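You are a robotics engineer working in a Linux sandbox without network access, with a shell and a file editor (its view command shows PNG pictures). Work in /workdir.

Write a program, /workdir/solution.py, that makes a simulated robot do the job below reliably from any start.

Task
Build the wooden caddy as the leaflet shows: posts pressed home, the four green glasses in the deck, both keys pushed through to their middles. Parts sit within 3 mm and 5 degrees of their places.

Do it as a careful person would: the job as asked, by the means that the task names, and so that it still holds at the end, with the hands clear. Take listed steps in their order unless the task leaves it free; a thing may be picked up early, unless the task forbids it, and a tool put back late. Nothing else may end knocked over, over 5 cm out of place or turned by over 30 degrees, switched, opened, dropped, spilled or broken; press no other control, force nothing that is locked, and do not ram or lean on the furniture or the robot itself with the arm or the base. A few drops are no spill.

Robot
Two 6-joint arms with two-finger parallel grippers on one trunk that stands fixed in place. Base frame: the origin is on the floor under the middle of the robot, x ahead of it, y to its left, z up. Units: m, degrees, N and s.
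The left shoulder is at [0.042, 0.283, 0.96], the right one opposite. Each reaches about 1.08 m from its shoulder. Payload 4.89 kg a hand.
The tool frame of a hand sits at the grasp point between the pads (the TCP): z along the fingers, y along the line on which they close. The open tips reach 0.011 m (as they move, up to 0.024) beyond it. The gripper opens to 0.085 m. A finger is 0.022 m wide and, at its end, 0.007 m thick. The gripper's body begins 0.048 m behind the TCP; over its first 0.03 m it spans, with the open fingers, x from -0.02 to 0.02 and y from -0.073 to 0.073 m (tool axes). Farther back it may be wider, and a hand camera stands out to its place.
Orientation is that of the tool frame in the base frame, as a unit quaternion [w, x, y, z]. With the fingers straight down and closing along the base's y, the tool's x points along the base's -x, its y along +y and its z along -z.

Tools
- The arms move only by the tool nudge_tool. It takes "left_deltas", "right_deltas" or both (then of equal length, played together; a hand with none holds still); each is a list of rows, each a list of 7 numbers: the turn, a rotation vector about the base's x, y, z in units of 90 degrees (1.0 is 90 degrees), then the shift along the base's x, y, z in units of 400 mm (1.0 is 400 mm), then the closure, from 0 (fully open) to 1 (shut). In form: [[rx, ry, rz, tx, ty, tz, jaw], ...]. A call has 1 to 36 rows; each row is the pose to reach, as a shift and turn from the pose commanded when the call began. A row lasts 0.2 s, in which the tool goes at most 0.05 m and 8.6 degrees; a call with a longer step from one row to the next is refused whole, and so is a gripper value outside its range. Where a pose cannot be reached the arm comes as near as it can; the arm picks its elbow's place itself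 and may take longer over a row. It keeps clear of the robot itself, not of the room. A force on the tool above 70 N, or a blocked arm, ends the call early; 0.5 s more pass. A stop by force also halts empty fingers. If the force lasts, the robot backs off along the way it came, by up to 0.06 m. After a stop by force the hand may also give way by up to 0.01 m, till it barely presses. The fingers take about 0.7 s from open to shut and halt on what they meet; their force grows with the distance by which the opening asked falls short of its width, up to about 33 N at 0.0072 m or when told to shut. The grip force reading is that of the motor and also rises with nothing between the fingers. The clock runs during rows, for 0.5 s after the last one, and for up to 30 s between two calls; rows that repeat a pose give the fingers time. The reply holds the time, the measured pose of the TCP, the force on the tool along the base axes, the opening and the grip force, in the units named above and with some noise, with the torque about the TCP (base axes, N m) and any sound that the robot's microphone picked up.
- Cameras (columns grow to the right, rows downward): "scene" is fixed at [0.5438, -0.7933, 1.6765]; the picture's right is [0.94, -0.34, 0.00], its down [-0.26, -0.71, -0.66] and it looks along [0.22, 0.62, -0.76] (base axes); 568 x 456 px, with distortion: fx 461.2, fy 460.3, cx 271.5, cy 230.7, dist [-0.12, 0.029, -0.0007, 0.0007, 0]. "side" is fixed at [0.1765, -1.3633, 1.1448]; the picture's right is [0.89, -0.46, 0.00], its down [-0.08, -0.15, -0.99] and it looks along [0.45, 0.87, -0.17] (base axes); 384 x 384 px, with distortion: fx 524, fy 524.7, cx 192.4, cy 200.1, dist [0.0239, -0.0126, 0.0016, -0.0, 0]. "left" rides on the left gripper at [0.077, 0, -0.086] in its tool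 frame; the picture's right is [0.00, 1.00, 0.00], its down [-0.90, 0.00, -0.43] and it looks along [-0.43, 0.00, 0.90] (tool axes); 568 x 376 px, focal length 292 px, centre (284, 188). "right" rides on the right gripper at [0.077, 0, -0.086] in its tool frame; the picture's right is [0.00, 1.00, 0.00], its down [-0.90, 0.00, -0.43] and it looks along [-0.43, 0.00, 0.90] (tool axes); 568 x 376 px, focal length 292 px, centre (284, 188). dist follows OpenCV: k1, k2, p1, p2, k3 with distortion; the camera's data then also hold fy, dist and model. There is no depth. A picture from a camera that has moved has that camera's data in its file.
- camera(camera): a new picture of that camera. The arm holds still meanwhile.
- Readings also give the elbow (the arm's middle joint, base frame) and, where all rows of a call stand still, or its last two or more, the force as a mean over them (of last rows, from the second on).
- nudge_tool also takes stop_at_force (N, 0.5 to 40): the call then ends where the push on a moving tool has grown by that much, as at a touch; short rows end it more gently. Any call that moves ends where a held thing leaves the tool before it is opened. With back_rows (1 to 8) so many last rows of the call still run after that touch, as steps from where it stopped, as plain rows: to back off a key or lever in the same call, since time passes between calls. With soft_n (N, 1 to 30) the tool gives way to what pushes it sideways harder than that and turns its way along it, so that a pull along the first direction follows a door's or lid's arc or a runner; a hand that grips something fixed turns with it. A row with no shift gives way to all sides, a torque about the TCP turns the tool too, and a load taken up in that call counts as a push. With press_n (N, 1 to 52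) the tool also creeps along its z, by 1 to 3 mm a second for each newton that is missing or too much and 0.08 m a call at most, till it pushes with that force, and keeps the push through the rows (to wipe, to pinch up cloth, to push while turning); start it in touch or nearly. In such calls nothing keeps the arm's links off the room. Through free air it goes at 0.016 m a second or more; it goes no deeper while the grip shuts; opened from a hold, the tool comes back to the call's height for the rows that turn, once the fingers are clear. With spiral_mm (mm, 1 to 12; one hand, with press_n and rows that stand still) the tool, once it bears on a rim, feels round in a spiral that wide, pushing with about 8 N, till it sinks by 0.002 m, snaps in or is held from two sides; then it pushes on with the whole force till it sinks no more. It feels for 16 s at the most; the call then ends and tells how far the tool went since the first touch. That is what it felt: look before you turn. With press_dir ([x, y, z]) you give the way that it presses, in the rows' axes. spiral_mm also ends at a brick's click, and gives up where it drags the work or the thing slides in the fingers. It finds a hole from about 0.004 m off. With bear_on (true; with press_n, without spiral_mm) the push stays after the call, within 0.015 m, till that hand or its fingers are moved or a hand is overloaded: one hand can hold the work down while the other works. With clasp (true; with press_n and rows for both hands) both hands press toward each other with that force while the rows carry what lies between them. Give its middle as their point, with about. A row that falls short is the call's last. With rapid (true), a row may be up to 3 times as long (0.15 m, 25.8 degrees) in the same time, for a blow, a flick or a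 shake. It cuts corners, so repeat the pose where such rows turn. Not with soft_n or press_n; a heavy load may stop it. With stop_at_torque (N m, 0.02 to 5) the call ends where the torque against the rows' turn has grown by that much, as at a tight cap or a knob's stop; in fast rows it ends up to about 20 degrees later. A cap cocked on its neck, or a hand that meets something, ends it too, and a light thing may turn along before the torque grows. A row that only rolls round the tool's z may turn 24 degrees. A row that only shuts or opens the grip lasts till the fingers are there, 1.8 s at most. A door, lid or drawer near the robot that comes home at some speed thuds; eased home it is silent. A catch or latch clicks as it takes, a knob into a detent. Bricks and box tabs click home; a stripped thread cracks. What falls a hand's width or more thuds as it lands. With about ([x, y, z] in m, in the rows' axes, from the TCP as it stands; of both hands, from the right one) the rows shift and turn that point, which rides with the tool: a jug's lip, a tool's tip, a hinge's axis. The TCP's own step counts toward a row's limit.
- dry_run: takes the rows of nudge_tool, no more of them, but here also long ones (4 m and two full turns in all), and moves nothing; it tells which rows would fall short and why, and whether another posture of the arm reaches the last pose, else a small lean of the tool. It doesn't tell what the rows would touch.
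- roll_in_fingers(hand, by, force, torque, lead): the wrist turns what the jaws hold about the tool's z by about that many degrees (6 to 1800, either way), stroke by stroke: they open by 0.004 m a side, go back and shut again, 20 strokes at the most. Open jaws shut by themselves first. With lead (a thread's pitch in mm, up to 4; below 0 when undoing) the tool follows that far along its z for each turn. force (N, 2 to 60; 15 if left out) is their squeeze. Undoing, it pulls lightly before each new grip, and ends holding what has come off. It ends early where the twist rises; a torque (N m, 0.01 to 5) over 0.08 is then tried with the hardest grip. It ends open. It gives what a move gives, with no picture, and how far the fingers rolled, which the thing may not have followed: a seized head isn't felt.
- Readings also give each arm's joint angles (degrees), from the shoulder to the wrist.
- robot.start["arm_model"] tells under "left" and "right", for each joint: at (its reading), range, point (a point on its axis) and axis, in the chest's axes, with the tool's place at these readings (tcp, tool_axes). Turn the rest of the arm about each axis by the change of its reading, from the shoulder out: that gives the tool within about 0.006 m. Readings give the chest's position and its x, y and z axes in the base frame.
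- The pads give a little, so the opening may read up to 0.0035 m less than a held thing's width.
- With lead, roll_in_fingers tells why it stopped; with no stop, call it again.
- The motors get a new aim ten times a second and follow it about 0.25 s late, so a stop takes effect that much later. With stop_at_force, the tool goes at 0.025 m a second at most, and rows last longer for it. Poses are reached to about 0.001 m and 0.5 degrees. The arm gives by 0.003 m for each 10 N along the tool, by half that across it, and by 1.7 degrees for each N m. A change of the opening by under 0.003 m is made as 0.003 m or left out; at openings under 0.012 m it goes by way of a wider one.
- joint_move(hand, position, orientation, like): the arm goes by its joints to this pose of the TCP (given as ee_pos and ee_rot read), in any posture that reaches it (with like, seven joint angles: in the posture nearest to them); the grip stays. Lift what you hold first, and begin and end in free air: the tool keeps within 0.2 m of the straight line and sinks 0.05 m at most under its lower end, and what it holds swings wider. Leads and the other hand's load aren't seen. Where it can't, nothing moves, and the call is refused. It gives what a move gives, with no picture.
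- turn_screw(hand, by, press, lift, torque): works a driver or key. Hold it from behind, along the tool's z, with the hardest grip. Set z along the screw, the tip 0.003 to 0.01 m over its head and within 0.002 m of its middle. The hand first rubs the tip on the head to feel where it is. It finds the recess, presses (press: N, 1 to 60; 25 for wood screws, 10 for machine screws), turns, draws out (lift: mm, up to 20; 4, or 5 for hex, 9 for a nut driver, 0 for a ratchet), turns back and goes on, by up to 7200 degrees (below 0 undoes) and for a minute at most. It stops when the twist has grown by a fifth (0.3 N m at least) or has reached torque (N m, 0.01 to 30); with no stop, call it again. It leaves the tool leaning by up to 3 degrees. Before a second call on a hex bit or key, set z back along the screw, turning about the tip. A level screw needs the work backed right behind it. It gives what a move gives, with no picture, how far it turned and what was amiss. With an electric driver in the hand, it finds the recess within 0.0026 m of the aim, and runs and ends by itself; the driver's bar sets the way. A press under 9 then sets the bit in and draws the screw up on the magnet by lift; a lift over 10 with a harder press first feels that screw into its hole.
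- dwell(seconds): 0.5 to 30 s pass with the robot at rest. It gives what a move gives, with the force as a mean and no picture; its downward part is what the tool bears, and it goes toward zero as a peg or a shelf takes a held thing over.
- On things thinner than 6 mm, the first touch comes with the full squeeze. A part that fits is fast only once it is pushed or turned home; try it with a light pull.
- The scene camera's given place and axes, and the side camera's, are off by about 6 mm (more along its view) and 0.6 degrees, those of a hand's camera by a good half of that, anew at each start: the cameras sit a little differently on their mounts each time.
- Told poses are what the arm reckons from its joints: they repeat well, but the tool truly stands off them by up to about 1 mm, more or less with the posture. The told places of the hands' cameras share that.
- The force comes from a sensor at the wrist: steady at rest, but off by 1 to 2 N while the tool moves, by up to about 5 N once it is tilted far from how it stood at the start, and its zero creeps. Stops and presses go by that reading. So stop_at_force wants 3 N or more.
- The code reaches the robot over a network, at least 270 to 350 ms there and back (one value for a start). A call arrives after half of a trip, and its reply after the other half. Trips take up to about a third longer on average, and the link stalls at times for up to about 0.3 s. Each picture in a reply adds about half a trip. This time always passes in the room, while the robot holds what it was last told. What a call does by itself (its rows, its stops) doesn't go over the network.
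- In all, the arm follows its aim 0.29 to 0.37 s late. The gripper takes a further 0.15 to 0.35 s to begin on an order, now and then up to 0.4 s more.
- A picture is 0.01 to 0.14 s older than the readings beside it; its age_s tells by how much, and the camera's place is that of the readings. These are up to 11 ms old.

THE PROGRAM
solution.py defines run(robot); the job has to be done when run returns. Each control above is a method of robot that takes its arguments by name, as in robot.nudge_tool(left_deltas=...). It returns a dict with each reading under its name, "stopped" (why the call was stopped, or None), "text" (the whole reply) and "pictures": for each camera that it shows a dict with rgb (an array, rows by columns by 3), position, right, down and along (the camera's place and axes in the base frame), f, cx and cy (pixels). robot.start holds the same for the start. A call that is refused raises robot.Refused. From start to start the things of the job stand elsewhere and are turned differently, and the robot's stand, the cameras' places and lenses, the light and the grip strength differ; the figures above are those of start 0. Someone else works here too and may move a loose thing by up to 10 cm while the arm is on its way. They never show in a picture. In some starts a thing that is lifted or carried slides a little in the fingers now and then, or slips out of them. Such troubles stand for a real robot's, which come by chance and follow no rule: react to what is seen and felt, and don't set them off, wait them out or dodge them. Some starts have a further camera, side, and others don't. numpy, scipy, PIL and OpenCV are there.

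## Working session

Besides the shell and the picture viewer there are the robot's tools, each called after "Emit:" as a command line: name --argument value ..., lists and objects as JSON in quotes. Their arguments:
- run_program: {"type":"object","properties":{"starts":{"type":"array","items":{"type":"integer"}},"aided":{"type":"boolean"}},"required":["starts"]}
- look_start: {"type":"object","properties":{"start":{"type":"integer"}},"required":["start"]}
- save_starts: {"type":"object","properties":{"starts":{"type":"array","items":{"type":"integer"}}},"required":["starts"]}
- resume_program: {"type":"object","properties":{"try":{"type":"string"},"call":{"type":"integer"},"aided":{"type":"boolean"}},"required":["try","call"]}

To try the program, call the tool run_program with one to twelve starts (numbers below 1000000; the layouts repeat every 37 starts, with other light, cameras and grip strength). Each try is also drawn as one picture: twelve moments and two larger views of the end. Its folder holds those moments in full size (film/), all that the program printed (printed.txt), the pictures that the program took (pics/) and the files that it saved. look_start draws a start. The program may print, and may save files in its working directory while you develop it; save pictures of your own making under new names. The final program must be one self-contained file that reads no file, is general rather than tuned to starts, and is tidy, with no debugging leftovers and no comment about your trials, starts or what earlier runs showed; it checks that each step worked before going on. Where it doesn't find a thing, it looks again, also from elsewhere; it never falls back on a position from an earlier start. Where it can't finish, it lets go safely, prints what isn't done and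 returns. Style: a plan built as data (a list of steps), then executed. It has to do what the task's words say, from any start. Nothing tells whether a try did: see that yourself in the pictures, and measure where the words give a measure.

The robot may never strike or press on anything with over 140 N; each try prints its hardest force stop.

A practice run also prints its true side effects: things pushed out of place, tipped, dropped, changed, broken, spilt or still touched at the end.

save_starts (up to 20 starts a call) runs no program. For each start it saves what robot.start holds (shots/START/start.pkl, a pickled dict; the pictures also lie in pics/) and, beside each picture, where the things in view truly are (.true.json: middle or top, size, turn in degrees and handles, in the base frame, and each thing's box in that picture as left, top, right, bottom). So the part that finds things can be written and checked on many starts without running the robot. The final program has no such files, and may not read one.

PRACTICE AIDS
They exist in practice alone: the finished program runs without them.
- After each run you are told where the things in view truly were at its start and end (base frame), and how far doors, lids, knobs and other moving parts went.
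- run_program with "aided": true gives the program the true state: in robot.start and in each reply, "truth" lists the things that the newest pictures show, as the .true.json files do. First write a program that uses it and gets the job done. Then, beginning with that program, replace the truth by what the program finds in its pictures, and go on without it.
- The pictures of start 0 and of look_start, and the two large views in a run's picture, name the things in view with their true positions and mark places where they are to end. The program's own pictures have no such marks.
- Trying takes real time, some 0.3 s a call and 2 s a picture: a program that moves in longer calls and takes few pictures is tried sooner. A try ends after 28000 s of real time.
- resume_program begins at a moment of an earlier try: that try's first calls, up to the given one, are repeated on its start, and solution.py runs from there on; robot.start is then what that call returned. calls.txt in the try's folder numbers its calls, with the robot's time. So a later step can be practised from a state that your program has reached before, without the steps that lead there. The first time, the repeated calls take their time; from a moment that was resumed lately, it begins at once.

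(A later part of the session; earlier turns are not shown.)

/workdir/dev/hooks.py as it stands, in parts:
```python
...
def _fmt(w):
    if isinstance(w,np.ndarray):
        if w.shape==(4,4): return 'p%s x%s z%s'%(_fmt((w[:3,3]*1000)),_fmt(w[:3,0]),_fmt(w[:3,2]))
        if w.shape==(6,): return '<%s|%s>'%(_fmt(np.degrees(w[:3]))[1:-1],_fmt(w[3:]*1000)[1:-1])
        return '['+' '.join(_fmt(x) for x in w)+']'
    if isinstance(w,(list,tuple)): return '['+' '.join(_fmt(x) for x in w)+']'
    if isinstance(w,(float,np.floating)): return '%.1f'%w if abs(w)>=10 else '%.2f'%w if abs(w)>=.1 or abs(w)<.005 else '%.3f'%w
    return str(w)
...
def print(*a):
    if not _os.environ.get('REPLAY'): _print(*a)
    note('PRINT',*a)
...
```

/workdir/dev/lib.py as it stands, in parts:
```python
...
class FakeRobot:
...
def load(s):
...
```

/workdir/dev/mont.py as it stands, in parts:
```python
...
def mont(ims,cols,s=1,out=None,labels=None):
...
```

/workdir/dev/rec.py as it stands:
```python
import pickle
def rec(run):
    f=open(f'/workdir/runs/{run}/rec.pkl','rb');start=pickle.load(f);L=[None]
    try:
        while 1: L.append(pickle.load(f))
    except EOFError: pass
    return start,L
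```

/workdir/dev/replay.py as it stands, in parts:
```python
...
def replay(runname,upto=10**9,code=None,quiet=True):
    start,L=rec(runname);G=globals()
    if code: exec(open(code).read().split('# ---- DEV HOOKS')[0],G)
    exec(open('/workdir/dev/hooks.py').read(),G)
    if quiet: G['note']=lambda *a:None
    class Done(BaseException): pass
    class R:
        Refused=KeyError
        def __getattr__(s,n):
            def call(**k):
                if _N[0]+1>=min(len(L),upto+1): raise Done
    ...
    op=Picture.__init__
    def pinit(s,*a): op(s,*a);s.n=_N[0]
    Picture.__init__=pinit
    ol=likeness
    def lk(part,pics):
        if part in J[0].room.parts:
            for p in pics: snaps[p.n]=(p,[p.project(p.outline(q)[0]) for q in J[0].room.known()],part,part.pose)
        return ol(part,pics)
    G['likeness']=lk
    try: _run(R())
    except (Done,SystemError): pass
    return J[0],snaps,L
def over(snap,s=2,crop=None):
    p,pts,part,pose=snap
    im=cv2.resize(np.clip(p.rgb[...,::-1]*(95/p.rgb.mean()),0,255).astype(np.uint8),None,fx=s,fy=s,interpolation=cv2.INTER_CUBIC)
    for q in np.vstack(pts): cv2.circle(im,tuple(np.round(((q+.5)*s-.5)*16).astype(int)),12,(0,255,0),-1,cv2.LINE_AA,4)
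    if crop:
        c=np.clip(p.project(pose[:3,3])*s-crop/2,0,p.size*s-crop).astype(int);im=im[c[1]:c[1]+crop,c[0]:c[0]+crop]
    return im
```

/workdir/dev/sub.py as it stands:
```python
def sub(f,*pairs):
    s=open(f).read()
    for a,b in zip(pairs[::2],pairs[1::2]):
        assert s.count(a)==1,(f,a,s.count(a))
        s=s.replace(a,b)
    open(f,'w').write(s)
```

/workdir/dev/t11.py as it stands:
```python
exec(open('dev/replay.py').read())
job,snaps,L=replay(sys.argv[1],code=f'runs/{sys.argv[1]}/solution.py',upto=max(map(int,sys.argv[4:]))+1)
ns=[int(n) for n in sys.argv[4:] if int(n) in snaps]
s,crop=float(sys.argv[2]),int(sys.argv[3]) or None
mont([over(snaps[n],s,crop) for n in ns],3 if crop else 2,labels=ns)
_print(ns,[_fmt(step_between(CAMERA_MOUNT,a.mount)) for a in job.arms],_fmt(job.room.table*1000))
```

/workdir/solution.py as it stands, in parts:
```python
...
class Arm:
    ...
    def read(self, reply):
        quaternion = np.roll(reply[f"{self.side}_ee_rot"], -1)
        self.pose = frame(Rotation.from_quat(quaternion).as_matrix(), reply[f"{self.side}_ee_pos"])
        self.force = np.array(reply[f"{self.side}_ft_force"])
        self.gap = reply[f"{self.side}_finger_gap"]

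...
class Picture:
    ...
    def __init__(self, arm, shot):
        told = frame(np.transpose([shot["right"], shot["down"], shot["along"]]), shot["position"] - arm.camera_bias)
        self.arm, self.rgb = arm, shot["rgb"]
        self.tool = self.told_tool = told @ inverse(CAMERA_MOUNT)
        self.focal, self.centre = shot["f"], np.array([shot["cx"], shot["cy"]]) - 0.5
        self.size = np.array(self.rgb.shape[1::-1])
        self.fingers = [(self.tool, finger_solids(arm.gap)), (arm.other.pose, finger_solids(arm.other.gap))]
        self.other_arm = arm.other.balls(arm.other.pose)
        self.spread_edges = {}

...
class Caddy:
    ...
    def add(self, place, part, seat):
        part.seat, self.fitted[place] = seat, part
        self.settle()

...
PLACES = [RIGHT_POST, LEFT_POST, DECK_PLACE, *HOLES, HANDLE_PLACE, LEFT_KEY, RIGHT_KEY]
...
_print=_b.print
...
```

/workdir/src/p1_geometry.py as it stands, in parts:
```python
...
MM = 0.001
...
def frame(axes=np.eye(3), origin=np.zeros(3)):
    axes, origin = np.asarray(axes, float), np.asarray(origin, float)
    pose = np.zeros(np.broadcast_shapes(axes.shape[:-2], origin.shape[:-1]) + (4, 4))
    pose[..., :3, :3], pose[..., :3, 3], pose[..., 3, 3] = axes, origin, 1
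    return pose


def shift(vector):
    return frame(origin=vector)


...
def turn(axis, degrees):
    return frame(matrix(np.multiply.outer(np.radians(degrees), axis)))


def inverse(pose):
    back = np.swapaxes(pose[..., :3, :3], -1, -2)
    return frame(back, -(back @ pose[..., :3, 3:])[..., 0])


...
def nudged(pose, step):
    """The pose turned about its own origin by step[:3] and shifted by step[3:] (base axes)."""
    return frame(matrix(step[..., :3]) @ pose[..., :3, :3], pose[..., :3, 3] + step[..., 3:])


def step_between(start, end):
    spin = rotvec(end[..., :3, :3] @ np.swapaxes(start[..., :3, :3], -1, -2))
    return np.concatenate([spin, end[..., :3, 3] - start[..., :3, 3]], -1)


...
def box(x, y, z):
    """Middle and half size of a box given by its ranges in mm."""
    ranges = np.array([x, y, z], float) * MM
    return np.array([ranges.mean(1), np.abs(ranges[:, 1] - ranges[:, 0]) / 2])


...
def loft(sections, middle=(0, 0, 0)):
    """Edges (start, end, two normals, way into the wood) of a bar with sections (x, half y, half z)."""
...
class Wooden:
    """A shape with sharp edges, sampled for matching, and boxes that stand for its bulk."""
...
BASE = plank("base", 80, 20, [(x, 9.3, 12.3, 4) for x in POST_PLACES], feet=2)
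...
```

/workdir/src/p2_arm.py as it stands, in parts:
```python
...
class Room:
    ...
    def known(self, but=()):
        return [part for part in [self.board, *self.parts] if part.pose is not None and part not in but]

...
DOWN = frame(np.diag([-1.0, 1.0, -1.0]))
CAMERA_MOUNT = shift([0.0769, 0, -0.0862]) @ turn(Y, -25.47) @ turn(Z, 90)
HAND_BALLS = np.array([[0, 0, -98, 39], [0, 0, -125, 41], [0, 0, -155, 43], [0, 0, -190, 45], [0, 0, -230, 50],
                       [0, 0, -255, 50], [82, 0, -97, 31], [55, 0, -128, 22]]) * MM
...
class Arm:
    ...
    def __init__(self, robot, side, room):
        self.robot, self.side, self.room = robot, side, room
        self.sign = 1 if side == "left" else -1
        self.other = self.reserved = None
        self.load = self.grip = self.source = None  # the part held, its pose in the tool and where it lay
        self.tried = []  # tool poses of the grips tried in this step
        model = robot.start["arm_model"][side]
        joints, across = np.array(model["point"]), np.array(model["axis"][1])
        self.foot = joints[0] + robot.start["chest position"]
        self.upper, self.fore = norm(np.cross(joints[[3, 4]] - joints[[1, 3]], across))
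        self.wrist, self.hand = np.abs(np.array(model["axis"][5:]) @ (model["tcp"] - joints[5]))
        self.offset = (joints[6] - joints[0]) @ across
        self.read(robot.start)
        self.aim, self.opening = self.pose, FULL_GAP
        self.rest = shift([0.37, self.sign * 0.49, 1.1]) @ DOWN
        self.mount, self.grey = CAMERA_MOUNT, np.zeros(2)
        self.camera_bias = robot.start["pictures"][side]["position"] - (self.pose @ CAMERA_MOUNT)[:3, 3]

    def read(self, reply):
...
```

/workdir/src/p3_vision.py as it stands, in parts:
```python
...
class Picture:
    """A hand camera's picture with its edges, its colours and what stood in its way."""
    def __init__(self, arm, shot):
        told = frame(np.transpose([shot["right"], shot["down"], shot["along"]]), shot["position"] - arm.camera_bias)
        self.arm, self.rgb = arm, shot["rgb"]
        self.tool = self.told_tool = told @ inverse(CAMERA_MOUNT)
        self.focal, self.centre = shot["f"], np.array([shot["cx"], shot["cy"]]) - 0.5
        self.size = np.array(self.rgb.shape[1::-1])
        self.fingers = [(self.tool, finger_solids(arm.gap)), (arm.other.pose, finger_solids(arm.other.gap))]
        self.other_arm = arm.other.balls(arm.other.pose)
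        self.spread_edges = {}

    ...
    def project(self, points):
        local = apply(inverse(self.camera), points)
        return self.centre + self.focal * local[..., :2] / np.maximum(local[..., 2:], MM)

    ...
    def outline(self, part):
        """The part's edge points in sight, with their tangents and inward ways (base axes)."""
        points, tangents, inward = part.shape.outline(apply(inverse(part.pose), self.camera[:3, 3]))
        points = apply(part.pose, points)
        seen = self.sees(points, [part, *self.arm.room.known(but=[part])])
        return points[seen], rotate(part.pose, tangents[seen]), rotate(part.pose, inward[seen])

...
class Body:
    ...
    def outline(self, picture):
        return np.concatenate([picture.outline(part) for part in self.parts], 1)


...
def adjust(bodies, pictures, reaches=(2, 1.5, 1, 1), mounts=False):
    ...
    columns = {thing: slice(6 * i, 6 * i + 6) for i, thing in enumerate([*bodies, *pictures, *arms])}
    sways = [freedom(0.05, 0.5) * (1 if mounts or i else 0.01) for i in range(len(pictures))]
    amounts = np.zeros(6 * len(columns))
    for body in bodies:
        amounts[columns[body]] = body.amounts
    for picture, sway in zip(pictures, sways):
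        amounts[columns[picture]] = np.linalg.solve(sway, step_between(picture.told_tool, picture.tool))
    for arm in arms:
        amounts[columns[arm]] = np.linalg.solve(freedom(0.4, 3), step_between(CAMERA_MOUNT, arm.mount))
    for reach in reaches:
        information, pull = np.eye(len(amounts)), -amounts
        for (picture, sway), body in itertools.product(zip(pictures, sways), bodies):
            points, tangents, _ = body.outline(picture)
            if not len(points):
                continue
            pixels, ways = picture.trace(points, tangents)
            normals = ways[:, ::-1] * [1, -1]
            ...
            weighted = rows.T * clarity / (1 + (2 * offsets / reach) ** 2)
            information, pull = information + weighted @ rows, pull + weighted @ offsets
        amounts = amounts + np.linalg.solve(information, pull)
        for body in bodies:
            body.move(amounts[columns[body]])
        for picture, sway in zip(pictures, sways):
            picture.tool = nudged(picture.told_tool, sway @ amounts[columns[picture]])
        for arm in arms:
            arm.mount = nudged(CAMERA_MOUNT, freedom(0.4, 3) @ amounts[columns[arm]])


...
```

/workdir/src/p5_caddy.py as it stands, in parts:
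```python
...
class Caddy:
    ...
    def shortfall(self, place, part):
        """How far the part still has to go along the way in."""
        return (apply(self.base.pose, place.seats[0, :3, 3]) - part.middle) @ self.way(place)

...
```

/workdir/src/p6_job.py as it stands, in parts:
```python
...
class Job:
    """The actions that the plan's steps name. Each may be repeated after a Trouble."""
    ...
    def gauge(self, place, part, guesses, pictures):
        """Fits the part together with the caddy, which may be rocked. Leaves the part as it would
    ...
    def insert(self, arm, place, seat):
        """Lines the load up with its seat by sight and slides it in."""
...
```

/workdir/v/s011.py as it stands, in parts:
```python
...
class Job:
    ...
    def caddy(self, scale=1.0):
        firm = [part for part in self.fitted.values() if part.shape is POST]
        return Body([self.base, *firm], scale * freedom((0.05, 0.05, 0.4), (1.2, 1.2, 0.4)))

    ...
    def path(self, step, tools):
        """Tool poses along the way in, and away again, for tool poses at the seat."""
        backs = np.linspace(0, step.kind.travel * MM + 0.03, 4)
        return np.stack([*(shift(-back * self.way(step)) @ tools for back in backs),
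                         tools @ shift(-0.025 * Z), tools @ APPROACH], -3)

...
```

```bash
cd /workdir; python3 - <<'EOF'
import sys;sys.path.insert(0,'dev')
from sub import sub
sub('src/p2_arm.py','''CAMERA_MOUNT = shift([0.0769, 0, -0.0862]) @ turn(Y, -25.47) @ turn(Z, 90)
''','',
'''        self.mount, self.grey = CAMERA_MOUNT, np.zeros(2)
        self.camera_bias = robot.start["pictures"][side]["position"] - (self.pose @ CAMERA_MOUNT)[:3, 3]
''','''        shot = robot.start["pictures"][side]
        camera = frame(np.transpose([shot["right"], shot["down"], shot["along"]]), shot["position"])
        self.mount = self.told_mount = inverse(self.pose) @ camera
        self.grey = np.zeros(2)
''')
sub('src/p3_vision.py','''        told = frame(np.transpose([shot["right"], shot["down"], shot["along"]]), shot["position"] - arm.camera_bias)
''','','self.told_tool = told @ inverse(CAMERA_MOUNT)','self.told_tool = arm.pose','step_between(CAMERA_MOUNT, arm.mount)','step_between(arm.told_mount, arm.mount)','nudged(CAMERA_MOUNT,','nudged(arm.told_mount,')
EOF
grep -n CAMERA_MOUNT src/*.py dev/*.py | cut -c1-120; python3 -c "
import sys;sys.path.insert(0,'dev')
from rec import rec
import numpy as np
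s,L=rec('014_start65');p=s['pictures']['left'];A=np.array([p['right'],p['down'],p['along']]);print(repr(A),A@A.T-np.eye(3))"; sed -n '/push the left key/,$p' runs/014_start65/notes.txt | grep -v plausible | cut -c1-150 | head -60
```

```text
dev/cal.py:9:        oc(parts,pics);S['first']=[step_between(CAMERA_MOUNT,p.arm.mount) for p in pics]
dev/t1.py:8:    print(s,round(time.time()-t,1),[step_between(CAMERA_MOUNT,a.mount)*np.repeat([57.3,1000],3) for a in A.v
dev/t11.py:6:_print(ns,[_fmt(step_between(CAMERA_MOUNT,a.mount)) for a in job.arms],_fmt(job.room.table*1000))
dev/t12.py:8:        _print('  ',_fmt([step_between(CAMERA_MOUNT,a.mount) for a in arms]),'z',_fmt([p.middle[2]*1000 for
dev/t13.py:19:        _print('  ',k,_fmt([step_between(CAMERA_MOUNT,a.mount) for a in arms]),'z',_fmt(parts[0].middle[2]
dev/t14.py:11:                out.append([i,*(step_between(T@CAMERA_MOUNT,C)*np.repeat([57.3,1000],3))]);A.append(np.hst
array([[-1.500e-03,  1.000e+00, -1.000e-04],
       [ 9.030e-01,  1.500e-03,  4.297e-01],
       [ 4.297e-01,  6.000e-04, -9.030e-01]]) [[2.2600e-06 1.0253e-04 4.5750e-05]
 [1.0253e-04 5.3340e-05 9.0000e-07]
 [4.5750e-05 9.0000e-07 5.1450e-05]]
#254 CHECKPOINT push the left key through
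#254 grip 0.85
#257 pick left key 0.58 <-0.00 -0.088 -0.23|-0.061 0.093 0.087> p[705.6 315.2 801.5] x[-0.91 0.00 -0.42] z[0.42 -0.00 -0.91] 0.034
#261 gap 0.010 None
#266 measure [[0.70 0.80] [0.70 0.80]] <0.012 -0.32 0.058|-0.92 -0.077 -0.10> <-0.006 -0.008 0.071|1.01 1.21 -0.12>
#270 measure [[0.51 0.76] [0.52 0.77]] <0.024 -3.43 0.11|-3.62 0.012 1.72> <0.00 -0.00 0.018|0.00 0.061 0.057>
#271 entry <-0.056 -0.057 0.048|0.47 -0.51 0.28>
#274 gauge [0.61] caddy <0.00 3.00 -0.21|0.89 0.11 1.19>
#274 thread 43.3 31.4 [-1.30 -0.50 2.10]
#278 measure [[0.64 0.80] [0.64 0.80]] <-0.020 3.30 0.029|3.01 0.15 -1.18> <-0.00 -0.008 -0.19|0.12 -0.15 -0.13>
#279 entry <-0.079 0.27 -0.12|0.40 0.052 0.020>
#282 gauge [0.63] caddy <-0.00 -0.26 0.012|0.44 0.075 -0.32>
#282 thread 32.0 32.1 [0.60 0.10 1.90]
#285 gauge [0.47] caddy <-0.006 -0.25 -0.013|-0.15 0.41 -0.062>
#285 thread -1.28 -0.24 [-0.10 0.60 2.40]
#290 gauge [0.54 0.49 0.13 0.14 0.14] caddy <0.00 -0.076 0.054|-0.22 0.051 -0.24>
#290 confirm <0.22 0.15 -0.55|-0.79 -0.62 -0.076>
#290 CHECKPOINT push the right key through
#290 grip 0.87
#293 pick left key 0.45 <-0.00 -0.10 -0.27|-0.49 0.19 0.040> p[704.1 255.4 800.6] x[-0.86 0.00 -0.50] z[0.50 -0.00 -0.86] 0.034
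#297 gap 0.010 None
#303 measure [[0.64 0.76] [0.64 0.76]] <-0.076 -0.19 0.081|-0.82 -0.12 -0.51> <0.00 0.027 0.00|0.052 0.19 0.030>
#307 measure [[0.72 0.71] [0.72 0.71]] <-0.071 -0.055 0.051|-0.19 0.017 0.062> <0.00 0.024 0.020|-0.083 -0.014 -0.019>
#308 entry <-0.22 0.077 -0.14|-0.26 0.20 -0.036>
#311 gauge [0.71] caddy <-0.00 0.088 -0.00|-0.077 -0.19 0.22>
#311 thread 32.9 32.8 [-1.20 -1.80 2.50]
#314 gauge [0.62] caddy <0.009 0.13 -0.064|0.046 -0.17 -0.095>
#314 thread -1.63 -0.61 [-0.30 0.00 2.50]
#319 gauge [0.64 0.60 0.20 0.19 0.21] caddy <0.018 0.098 -0.043|0.057 -0.053 -0.36>
#319 confirm <0.89 -0.18 -0.75|0.57 -0.084 -0.22>
#319 CHECKPOINT check the left key again
#323 gauge [0.58 0.37 0.55 0.15 0.054] caddy <-0.00 0.075 0.10|0.20 -0.34 -0.57>
#323 confirm <0.11 0.17 -0.13|-2.42 -0.24 0.034>
#323 PRINT check the left key again: the key does not sit in its place
#323 CHECKPOINT check the left key again
#323 grip 0.77
#326 pick left key 0.50 <-0.00 0.031 0.064|0.74 -0.16 0.11> p[664.3 165.8 946.2] x[-0.91 0.00 -0.42] z[0.42 -0.00 -0.91] 0.034
#330 gap 0.010 None
#333 measure [[0.53 0.76] [0.27 0.75]] <-0.039 -0.42 0.020|-1.59 0.13 0.071> <0.00 0.016 -0.031|-0.16 0.068 0.019>
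#337 measure [[0.27 0.74] [0.32 0.73]] <-0.029 -3.28 -0.011|-4.41 0.010 3.06> <0.011 0.013 -0.00|0.30 -0.042 0.43>
#337 PRINT check the left key again: the key lies askew in the fingers
#337 CHECKPOINT check the left key again
#343 grip 0.94
#346 pick right key 0.020 <-0.00 0.088 1.15|2.54 -1.80 0.28> p[665.4 163.3 945.8] x[-0.87 -0.015 -0.50] z[0.50 0.010 -0.87] 0.034
#346 PRINT check the left key again: the key is not where it was
#346 CHECKPOINT check the left key again
#346 search 1 [key]
#351 grip 1.33
#353 pick left key 0.44 <-0.006 -0.006 -0.61|-0.74 2.70 -0.058> p[480.6 140.6 804.2] x[-0.97 0.018 -0.25] z[0.25 0.042 -0.97] 0.034
#357 gap 0.009 None
#358 STOPPED stopped in row 5 (left hand): the held thing left the tool; the commanded pose is now the measured one
#358 PRINT check the left key again: the key slipped out of the fingers
#358 CHECKPOINT check the left key again
#358 search 1 [key]
#369 examined key 0.64 p[509.6 142.1 773.2] x[1.00 0.00 0.00] z[-0.00 -0.035 1.00]
#369 search 7 [key]
#384 search 7 [key]
#400 PRINT check the left key again: the key is not to be found
#400 CHECKPOINT check the left key again
#400 search 1 [key]
```

View /workdir/runs/014_start65/film.png

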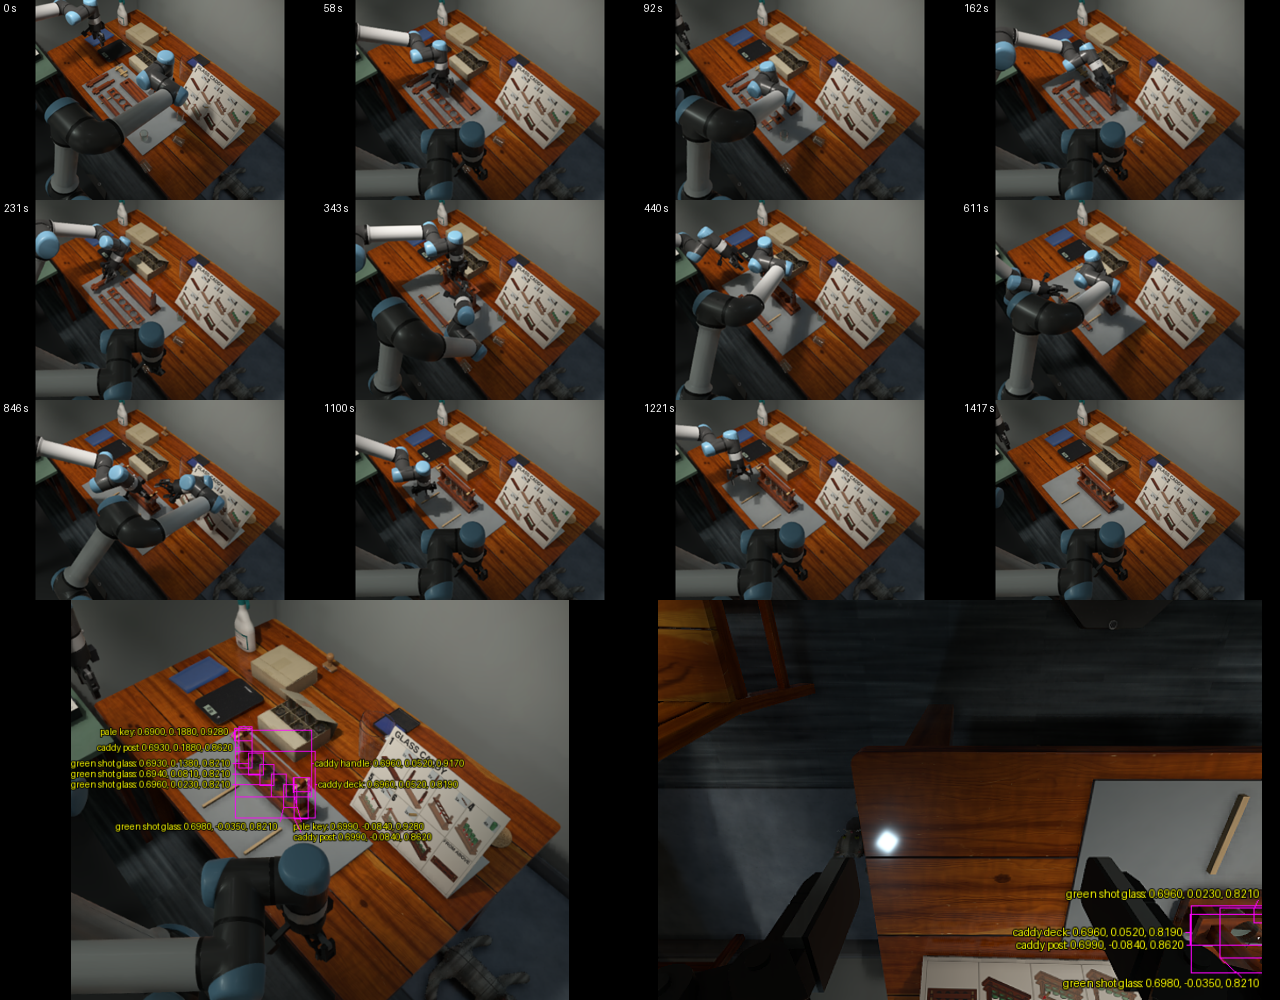

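```bash
cd /workdir; sed -i 's/step_between(CAMERA_MOUNT,a.mount)/step_between(getattr(a,"told_mount",None) if hasattr(a,"told_mount") else CAMERA_MOUNT,a.mount)/' dev/t11.py; python3 dev/t11.py 014_start65 3 400 265 266 269 270 277 278 332 333 336 337 321 323
```

```text
[265, 266, 269, 270, 277, 278, 332, 333, 336, 337, 321, 323] ['<-0.047 0.061 0.31|1.04 1.19 5.01>', '<-0.11 -0.089 -0.066|0.48 -4.38 2.46>'] 760.2
```

View /workdir/v/m.png

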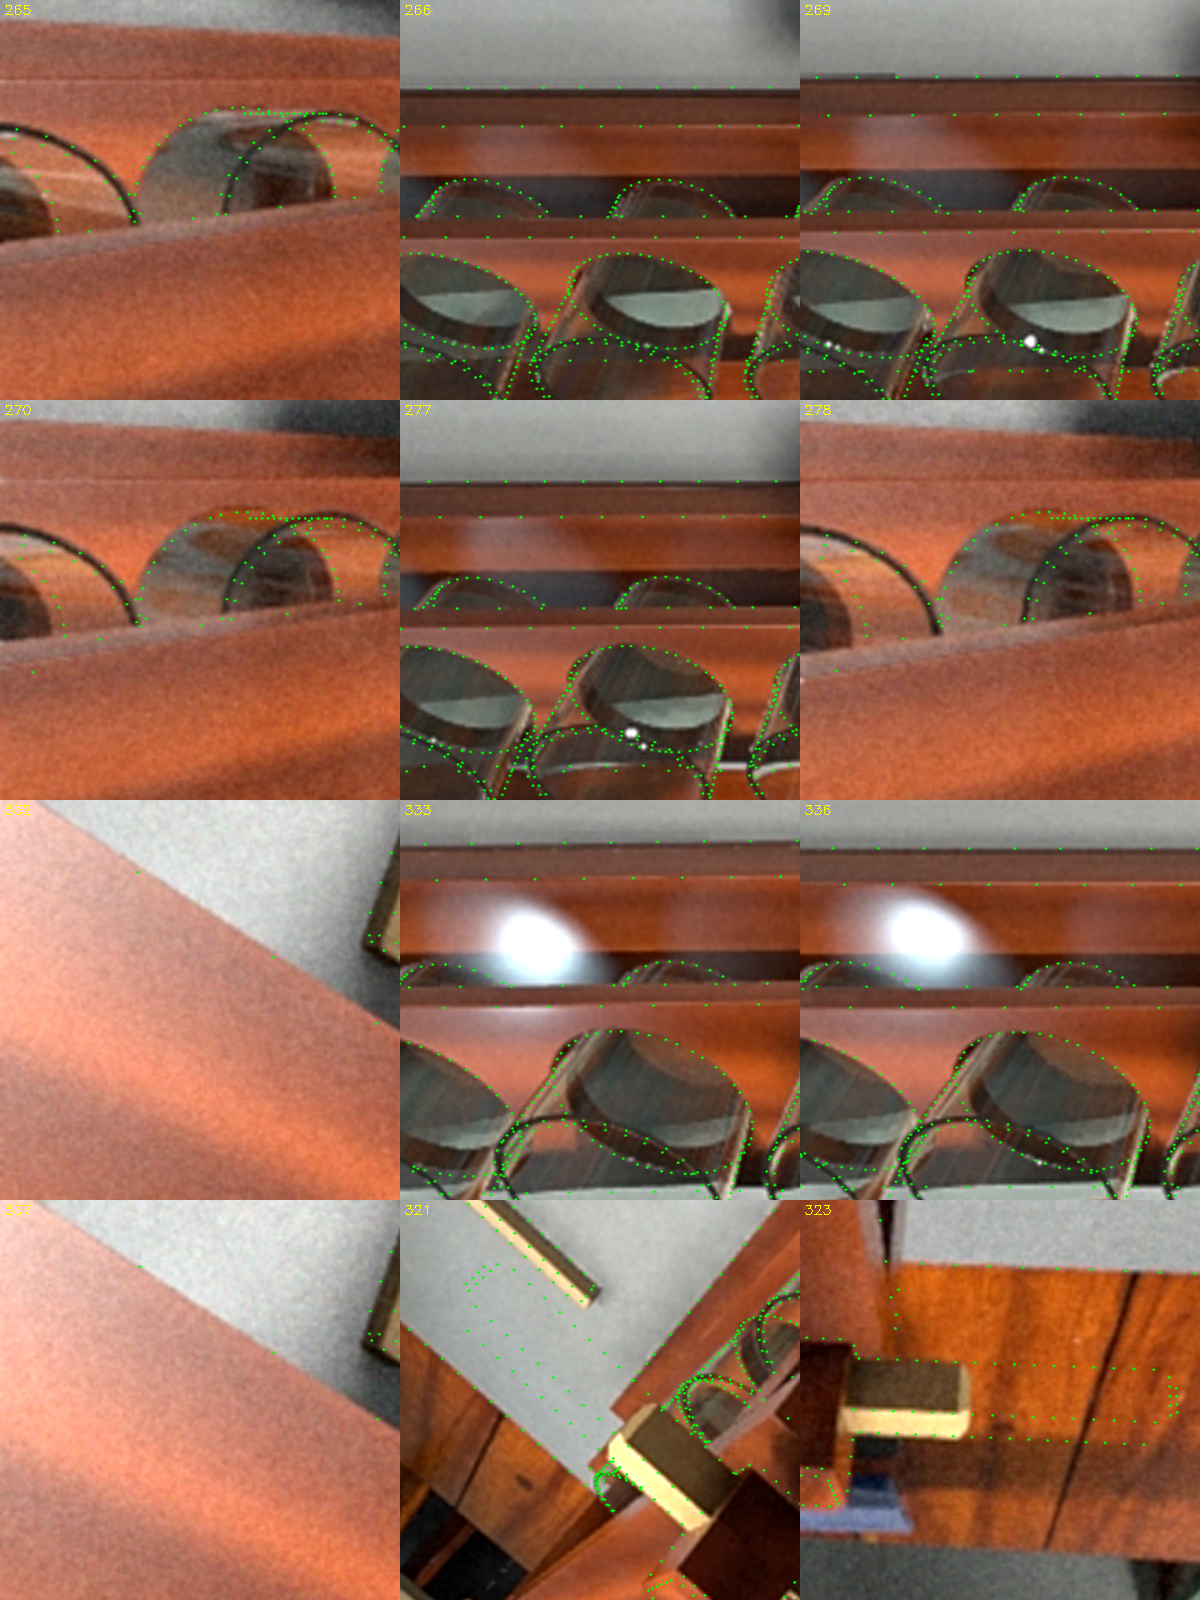

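```bash
cd /workdir; python3 - <<'EOF'
import sys;sys.path.insert(0,'dev')
from sub import sub
sub('dev/replay.py','''    G['likeness']=lk
''','''    G['likeness']=lk
    om,og=Job.measure,Job.gauge
    def me(s,arm,pics,*a,**k):
        try: return om(s,arm,pics,*a,**k)
        finally:
            if arm.load and s.caddy.base.pose is not None: lk(arm.load,pics)
    def ga(s,place,part,guesses,pics):
        v=og(s,place,part,guesses,pics);lk(part,pics);return v
    Job.measure,Job.gauge=me,ga
''')
EOF
python3 dev/t11.py 014_start65 1.3 330 265 266 269 270 277 278 332 333 336 337 321 323
```

```text
[265, 266, 269, 270, 277, 278, 332, 333, 336, 337, 321, 323] ['<-0.047 0.061 0.31|1.04 1.19 5.01>', '<-0.11 -0.089 -0.066|0.48 -4.38 2.46>'] 760.2
```

View /workdir/v/m.png

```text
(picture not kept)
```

```bash
cd /workdir; python3 dev/t11.py 014_start65 3 480 321 323 319
```

```text
[321, 323, 319] ['<-0.047 0.061 0.31|1.04 1.19 5.01>', '<-0.11 -0.089 -0.066|0.48 -4.38 2.46>'] 760.2
```

View /workdir/v/m.png

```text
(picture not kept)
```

```bash
cd /workdir; python3 - <<'EOF'
import json,glob
seen=set()
for f in sorted(glob.glob('/workdir/shots/*/pics/*.true.json')+glob.glob('/workdir/shots/*/*.true.json'))[:40]:
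    d=json.load(open(f))
    for t in (d if isinstance(d,list) else d.get('things',[])):
        if any(k in t['name'] for k in('key','caddy','glass')):
            k=(t['name'],tuple(t.get('size',())))
            if k not in seen: seen.add(k);print(k)
EOF
cat > dev/t15.py <<'EOF'
# collects every measure/gauge call of a run with the state before it, for offline experiments
exec(open('dev/replay.py').read())
import copy
r=sys.argv[1];exec(open(f'runs/{r}/solution.py').read().split('# ---- DEV HOOKS')[0])
C=[]
def state(job,pics,part,**k):
    P=job.room.parts
    return dict(n=_N[0],board=job.room.board.pose,parts=[(p.pose,p.seat) for p in P],fitted={PLACES.index(s):P.index(p) for s,p in job.caddy.fitted.items()},part=P.index(part),
      arms=[dict(mount=a.mount,grey=a.grey,grip=a.grip,pose=a.pose,gap=a.gap,load=P.index(a.load) if a.load else None) for a in job.arms],
      pics=[dict(side=p.arm.side,**{k:getattr(p,k) for k in('rgb','tool','told_tool','focal','centre','size','fingers','other_arm','n')}) for p in pics],**k)
om_,og_=Job.measure,Job.gauge
def me(s,arm,pics): C.append(state(s,pics,arm.load,kind='measure',side=arm.side));return om_(s,arm,pics)
def ga(s,place,part,guesses,pics): C.append(state(s,pics,part,kind='gauge',place=PLACES.index(place),guesses=guesses));return og_(s,place,part,guesses,pics)
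Job.measure,Job.gauge=me,ga
replay(r)
pickle.dump((rec(r)[0],C),open(f'cases/{r}.pkl','wb'));_print(r,len(C))
EOF
mkdir -p cases; (for r in 013_start3 013_start68 014_start50 014_start52 014_start54; do python3 dev/t15.py $r; done) & (for r in 014_start59 014_start65 014_start66 014_start71; do python3 dev/t15.py $r; done); wait
```

```text
('pale key', (0.01, 0.06, 0.01))
('caddy deck', (0.326, 0.058, 0.008))
('caddy handle', (0.326, 0.03, 0.012))
('green shot glass', (0.046, 0.046, 0.064))
('caddy post', (0.018, 0.048, 0.172))
('caddy base', (0.326, 0.08, 0.02))
('shot glass', (0.046, 0.046, 0.064))
('caddy leaflet', (0.42, 0.193, 0.265))
013_start3 37
014_start59 37
013_start68 40
014_start65 40
014_start50 36
014_start66 35
014_start52 36
014_start71 35
014_start54 35
```

```bash
cd /workdir; cat > dev/cases.py <<'EOF'
exec(open('dev/replay.py').read())
exec(open('dev/hooks.py').read())
NOTES=[]
def note(*w): NOTES.append(' '.join(_fmt(x) for x in w))
def cases(runs=None):
    for f in sorted(glob.glob('cases/*.pkl')):
        r=f[6:-4]
        if runs and r.split('start')[1] not in runs: continue
        start,C=pickle.load(open(f,'rb'))
        for c in C:
            c['run']=r;c['start']=start;c['shape']=([BASE]+[p.kind.shape for p in PLACES])[c['part']].name;yield c
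def setup(c):
    job=Job(FakeRobot(c['start']));P=job.room.parts;job.room.board.pose=c['board'];job.room.wary=False
    for p,(a,b) in zip(P,c['parts']): p.pose,p.seat=a,b
    job.caddy.fitted.update({PLACES[i]:P[j] for i,j in c['fitted'].items()})
    for a,v in zip(job.arms,c['arms']): vars(a).update(v);a.load=None if v['load'] is None else P[v['load']]
    A={a.side:a for a in job.arms};pics=[]
    for d in c['pics']:
        p=Picture.__new__(Picture);vars(p).update(d,arm=A[d['side']],spread_edges={});pics.append(p)
    return job,A.get(c.get('side')),P[c['part']],pics
def snap(job,p,part): return (p,[p.project(p.outline(q)[0]) for q in job.room.known()],part,part.pose)
EOF
cat > dev/t16.py <<'EOF'
exec(open('dev/cases.py').read())
ims=[];lab=[]
for c in cases():
    if c['shape']!='key' or c['kind']!='gauge' or len(c['guesses'])<2: continue
    out=[]
    for h,ch in (30,1.5),(31,1.5),(31.5,1.5),(32,2),(32.5,1.5):
        job,arm,part,pics=setup(c)
        part.shape=Wooden("key", "pale", 10 * MM, loft([(-h, 5-ch, 5-ch), (ch-h, 5, 5), (h-ch, 5, 5), (h, 5-ch, 5-ch)]),[box((-h, h), (-5, 5), (-5, 5))], 2 * MM)
        v=job.gauge(PLACES[c['place']],part,c['guesses'][:1],pics)
        out.append('%.2f %4.1f'%(v,job.caddy.shortfall(PLACES[c['place']],part)*1000))
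        if h==31.5 and c['run'][-2:] in('65','52'): ims+=[over(snap(job,pics[1],part),3,420)];lab+=[c['n']]
    _print(c['run'],c['n'],' | '.join(out))
mont(ims,3,labels=lab)
EOF
python3 dev/t16.py
```

```text
013_start3 313 0.63 -0.7 | 0.66  0.3 | 0.65  0.4 | 0.66  0.2 | 0.62 -0.1
013_start3 342 0.63  0.0 | 0.64 -0.1 | 0.64 -0.3 | 0.62  1.0 | 0.57 -2.0
013_start3 346 0.50  0.2 | 0.63  0.8 | 0.67  0.6 | 0.68  0.6 | 0.54 -0.5
013_start68 282 0.68 -0.1 | 0.67 -0.6 | 0.66  0.4 | 0.66  0.2 | 0.58 -0.6
013_start68 312 0.67  0.8 | 0.68  0.0 | 0.67  0.9 | 0.64  0.9 | 0.61  1.8
013_start68 316 0.60  2.0 | 0.70  0.9 | 0.71  0.5 | 0.69  0.5 | 0.50  0.9
013_start68 344 0.69  1.6 | 0.73  1.6 | 0.73  1.2 | 0.73  1.1 | 0.66  0.2
014_start50 288 0.53 -0.9 | 0.56 -0.4 | 0.55 -0.6 | 0.55 -0.7 | 0.52 -1.6
014_start50 317 0.66 -0.3 | 0.68 -0.4 | 0.66 -0.9 | 0.65 -0.9 | 0.61 -1.9
014_start50 321 0.46 -1.0 | 0.55 -0.2 | 0.64 -0.1 | 0.64 -0.1 | 0.49  0.2
014_start52 307 0.27 -0.6 | 0.27 -0.7 | 0.26 -1.0 | 0.26 -0.9 | 0.26  1.5
014_start52 311 0.54 -1.1 | 0.67 -0.4 | 0.66 -0.4 | 0.66 -0.4 | 0.55 -1.4
014_start52 340 0.67  0.1 | 0.67  0.2 | 0.61 -0.1 | 0.64 -0.3 | 0.54  1.9
014_start52 344 0.53 -0.9 | 0.66 -0.0 | 0.68 -0.4 | 0.68 -0.4 | 0.57 -1.4
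014_start54 276 0.53 -0.7 | 0.54 -1.0 | 0.53 -1.0 | 0.53 -1.0 | 0.49 -1.8
014_start54 305 0.65 -0.5 | 0.65 -1.1 | 0.62 -1.6 | 0.61 -1.3 | 0.58 -2.7
014_start54 309 0.54 -1.1 | 0.67 -0.1 | 0.70 -0.5 | 0.70 -0.5 | 0.61 -1.5
014_start59 274 0.54 -0.2 | 0.56  0.5 | 0.56  0.2 | 0.57  0.1 | 0.50  0.7
014_start59 303 0.63  1.7 | 0.64  0.9 | 0.62  0.5 | 0.60  0.4 | 0.61  2.8
014_start59 307 0.57  0.3 | 0.63 -0.5 | 0.61 -0.2 | 0.68  0.5 | 0.55  0.2
014_start65 290 0.54  0.8 | 0.55  0.8 | 0.55  0.6 | 0.54  0.6 | 0.47 -0.5
014_start65 319 0.64 -0.6 | 0.67 -0.9 | 0.66 -1.3 | 0.65 -1.2 | 0.61 -2.5
014_start65 323 0.58  2.4 | 0.64  1.3 | 0.68  0.9 | 0.69  0.9 | 0.56 -0.0
014_start66 280 0.56  2.0 | 0.61  1.0 | 0.61  0.7 | 0.61  0.6 | 0.57 -0.2
014_start66 309 0.59  1.7 | 0.66  1.0 | 0.66  0.7 | 0.62  0.7 | 0.60 -0.4
014_start66 313 0.52  1.9 | 0.64  0.5 | 0.65  0.4 | 0.65  0.4 | 0.57 -0.3
014_start71 277 0.58  0.1 | 0.63  0.3 | 0.62 -0.0 | 0.63 -0.1 | 0.56 -0.7
014_start71 306 0.69 -0.5 | 0.70 -0.8 | 0.65 -1.5 | 0.63 -0.8 | 0.63 -2.4
014_start71 310 0.60  1.5 | 0.72  0.4 | 0.72  0.1 | 0.72  0.1 | 0.50  0.0
```

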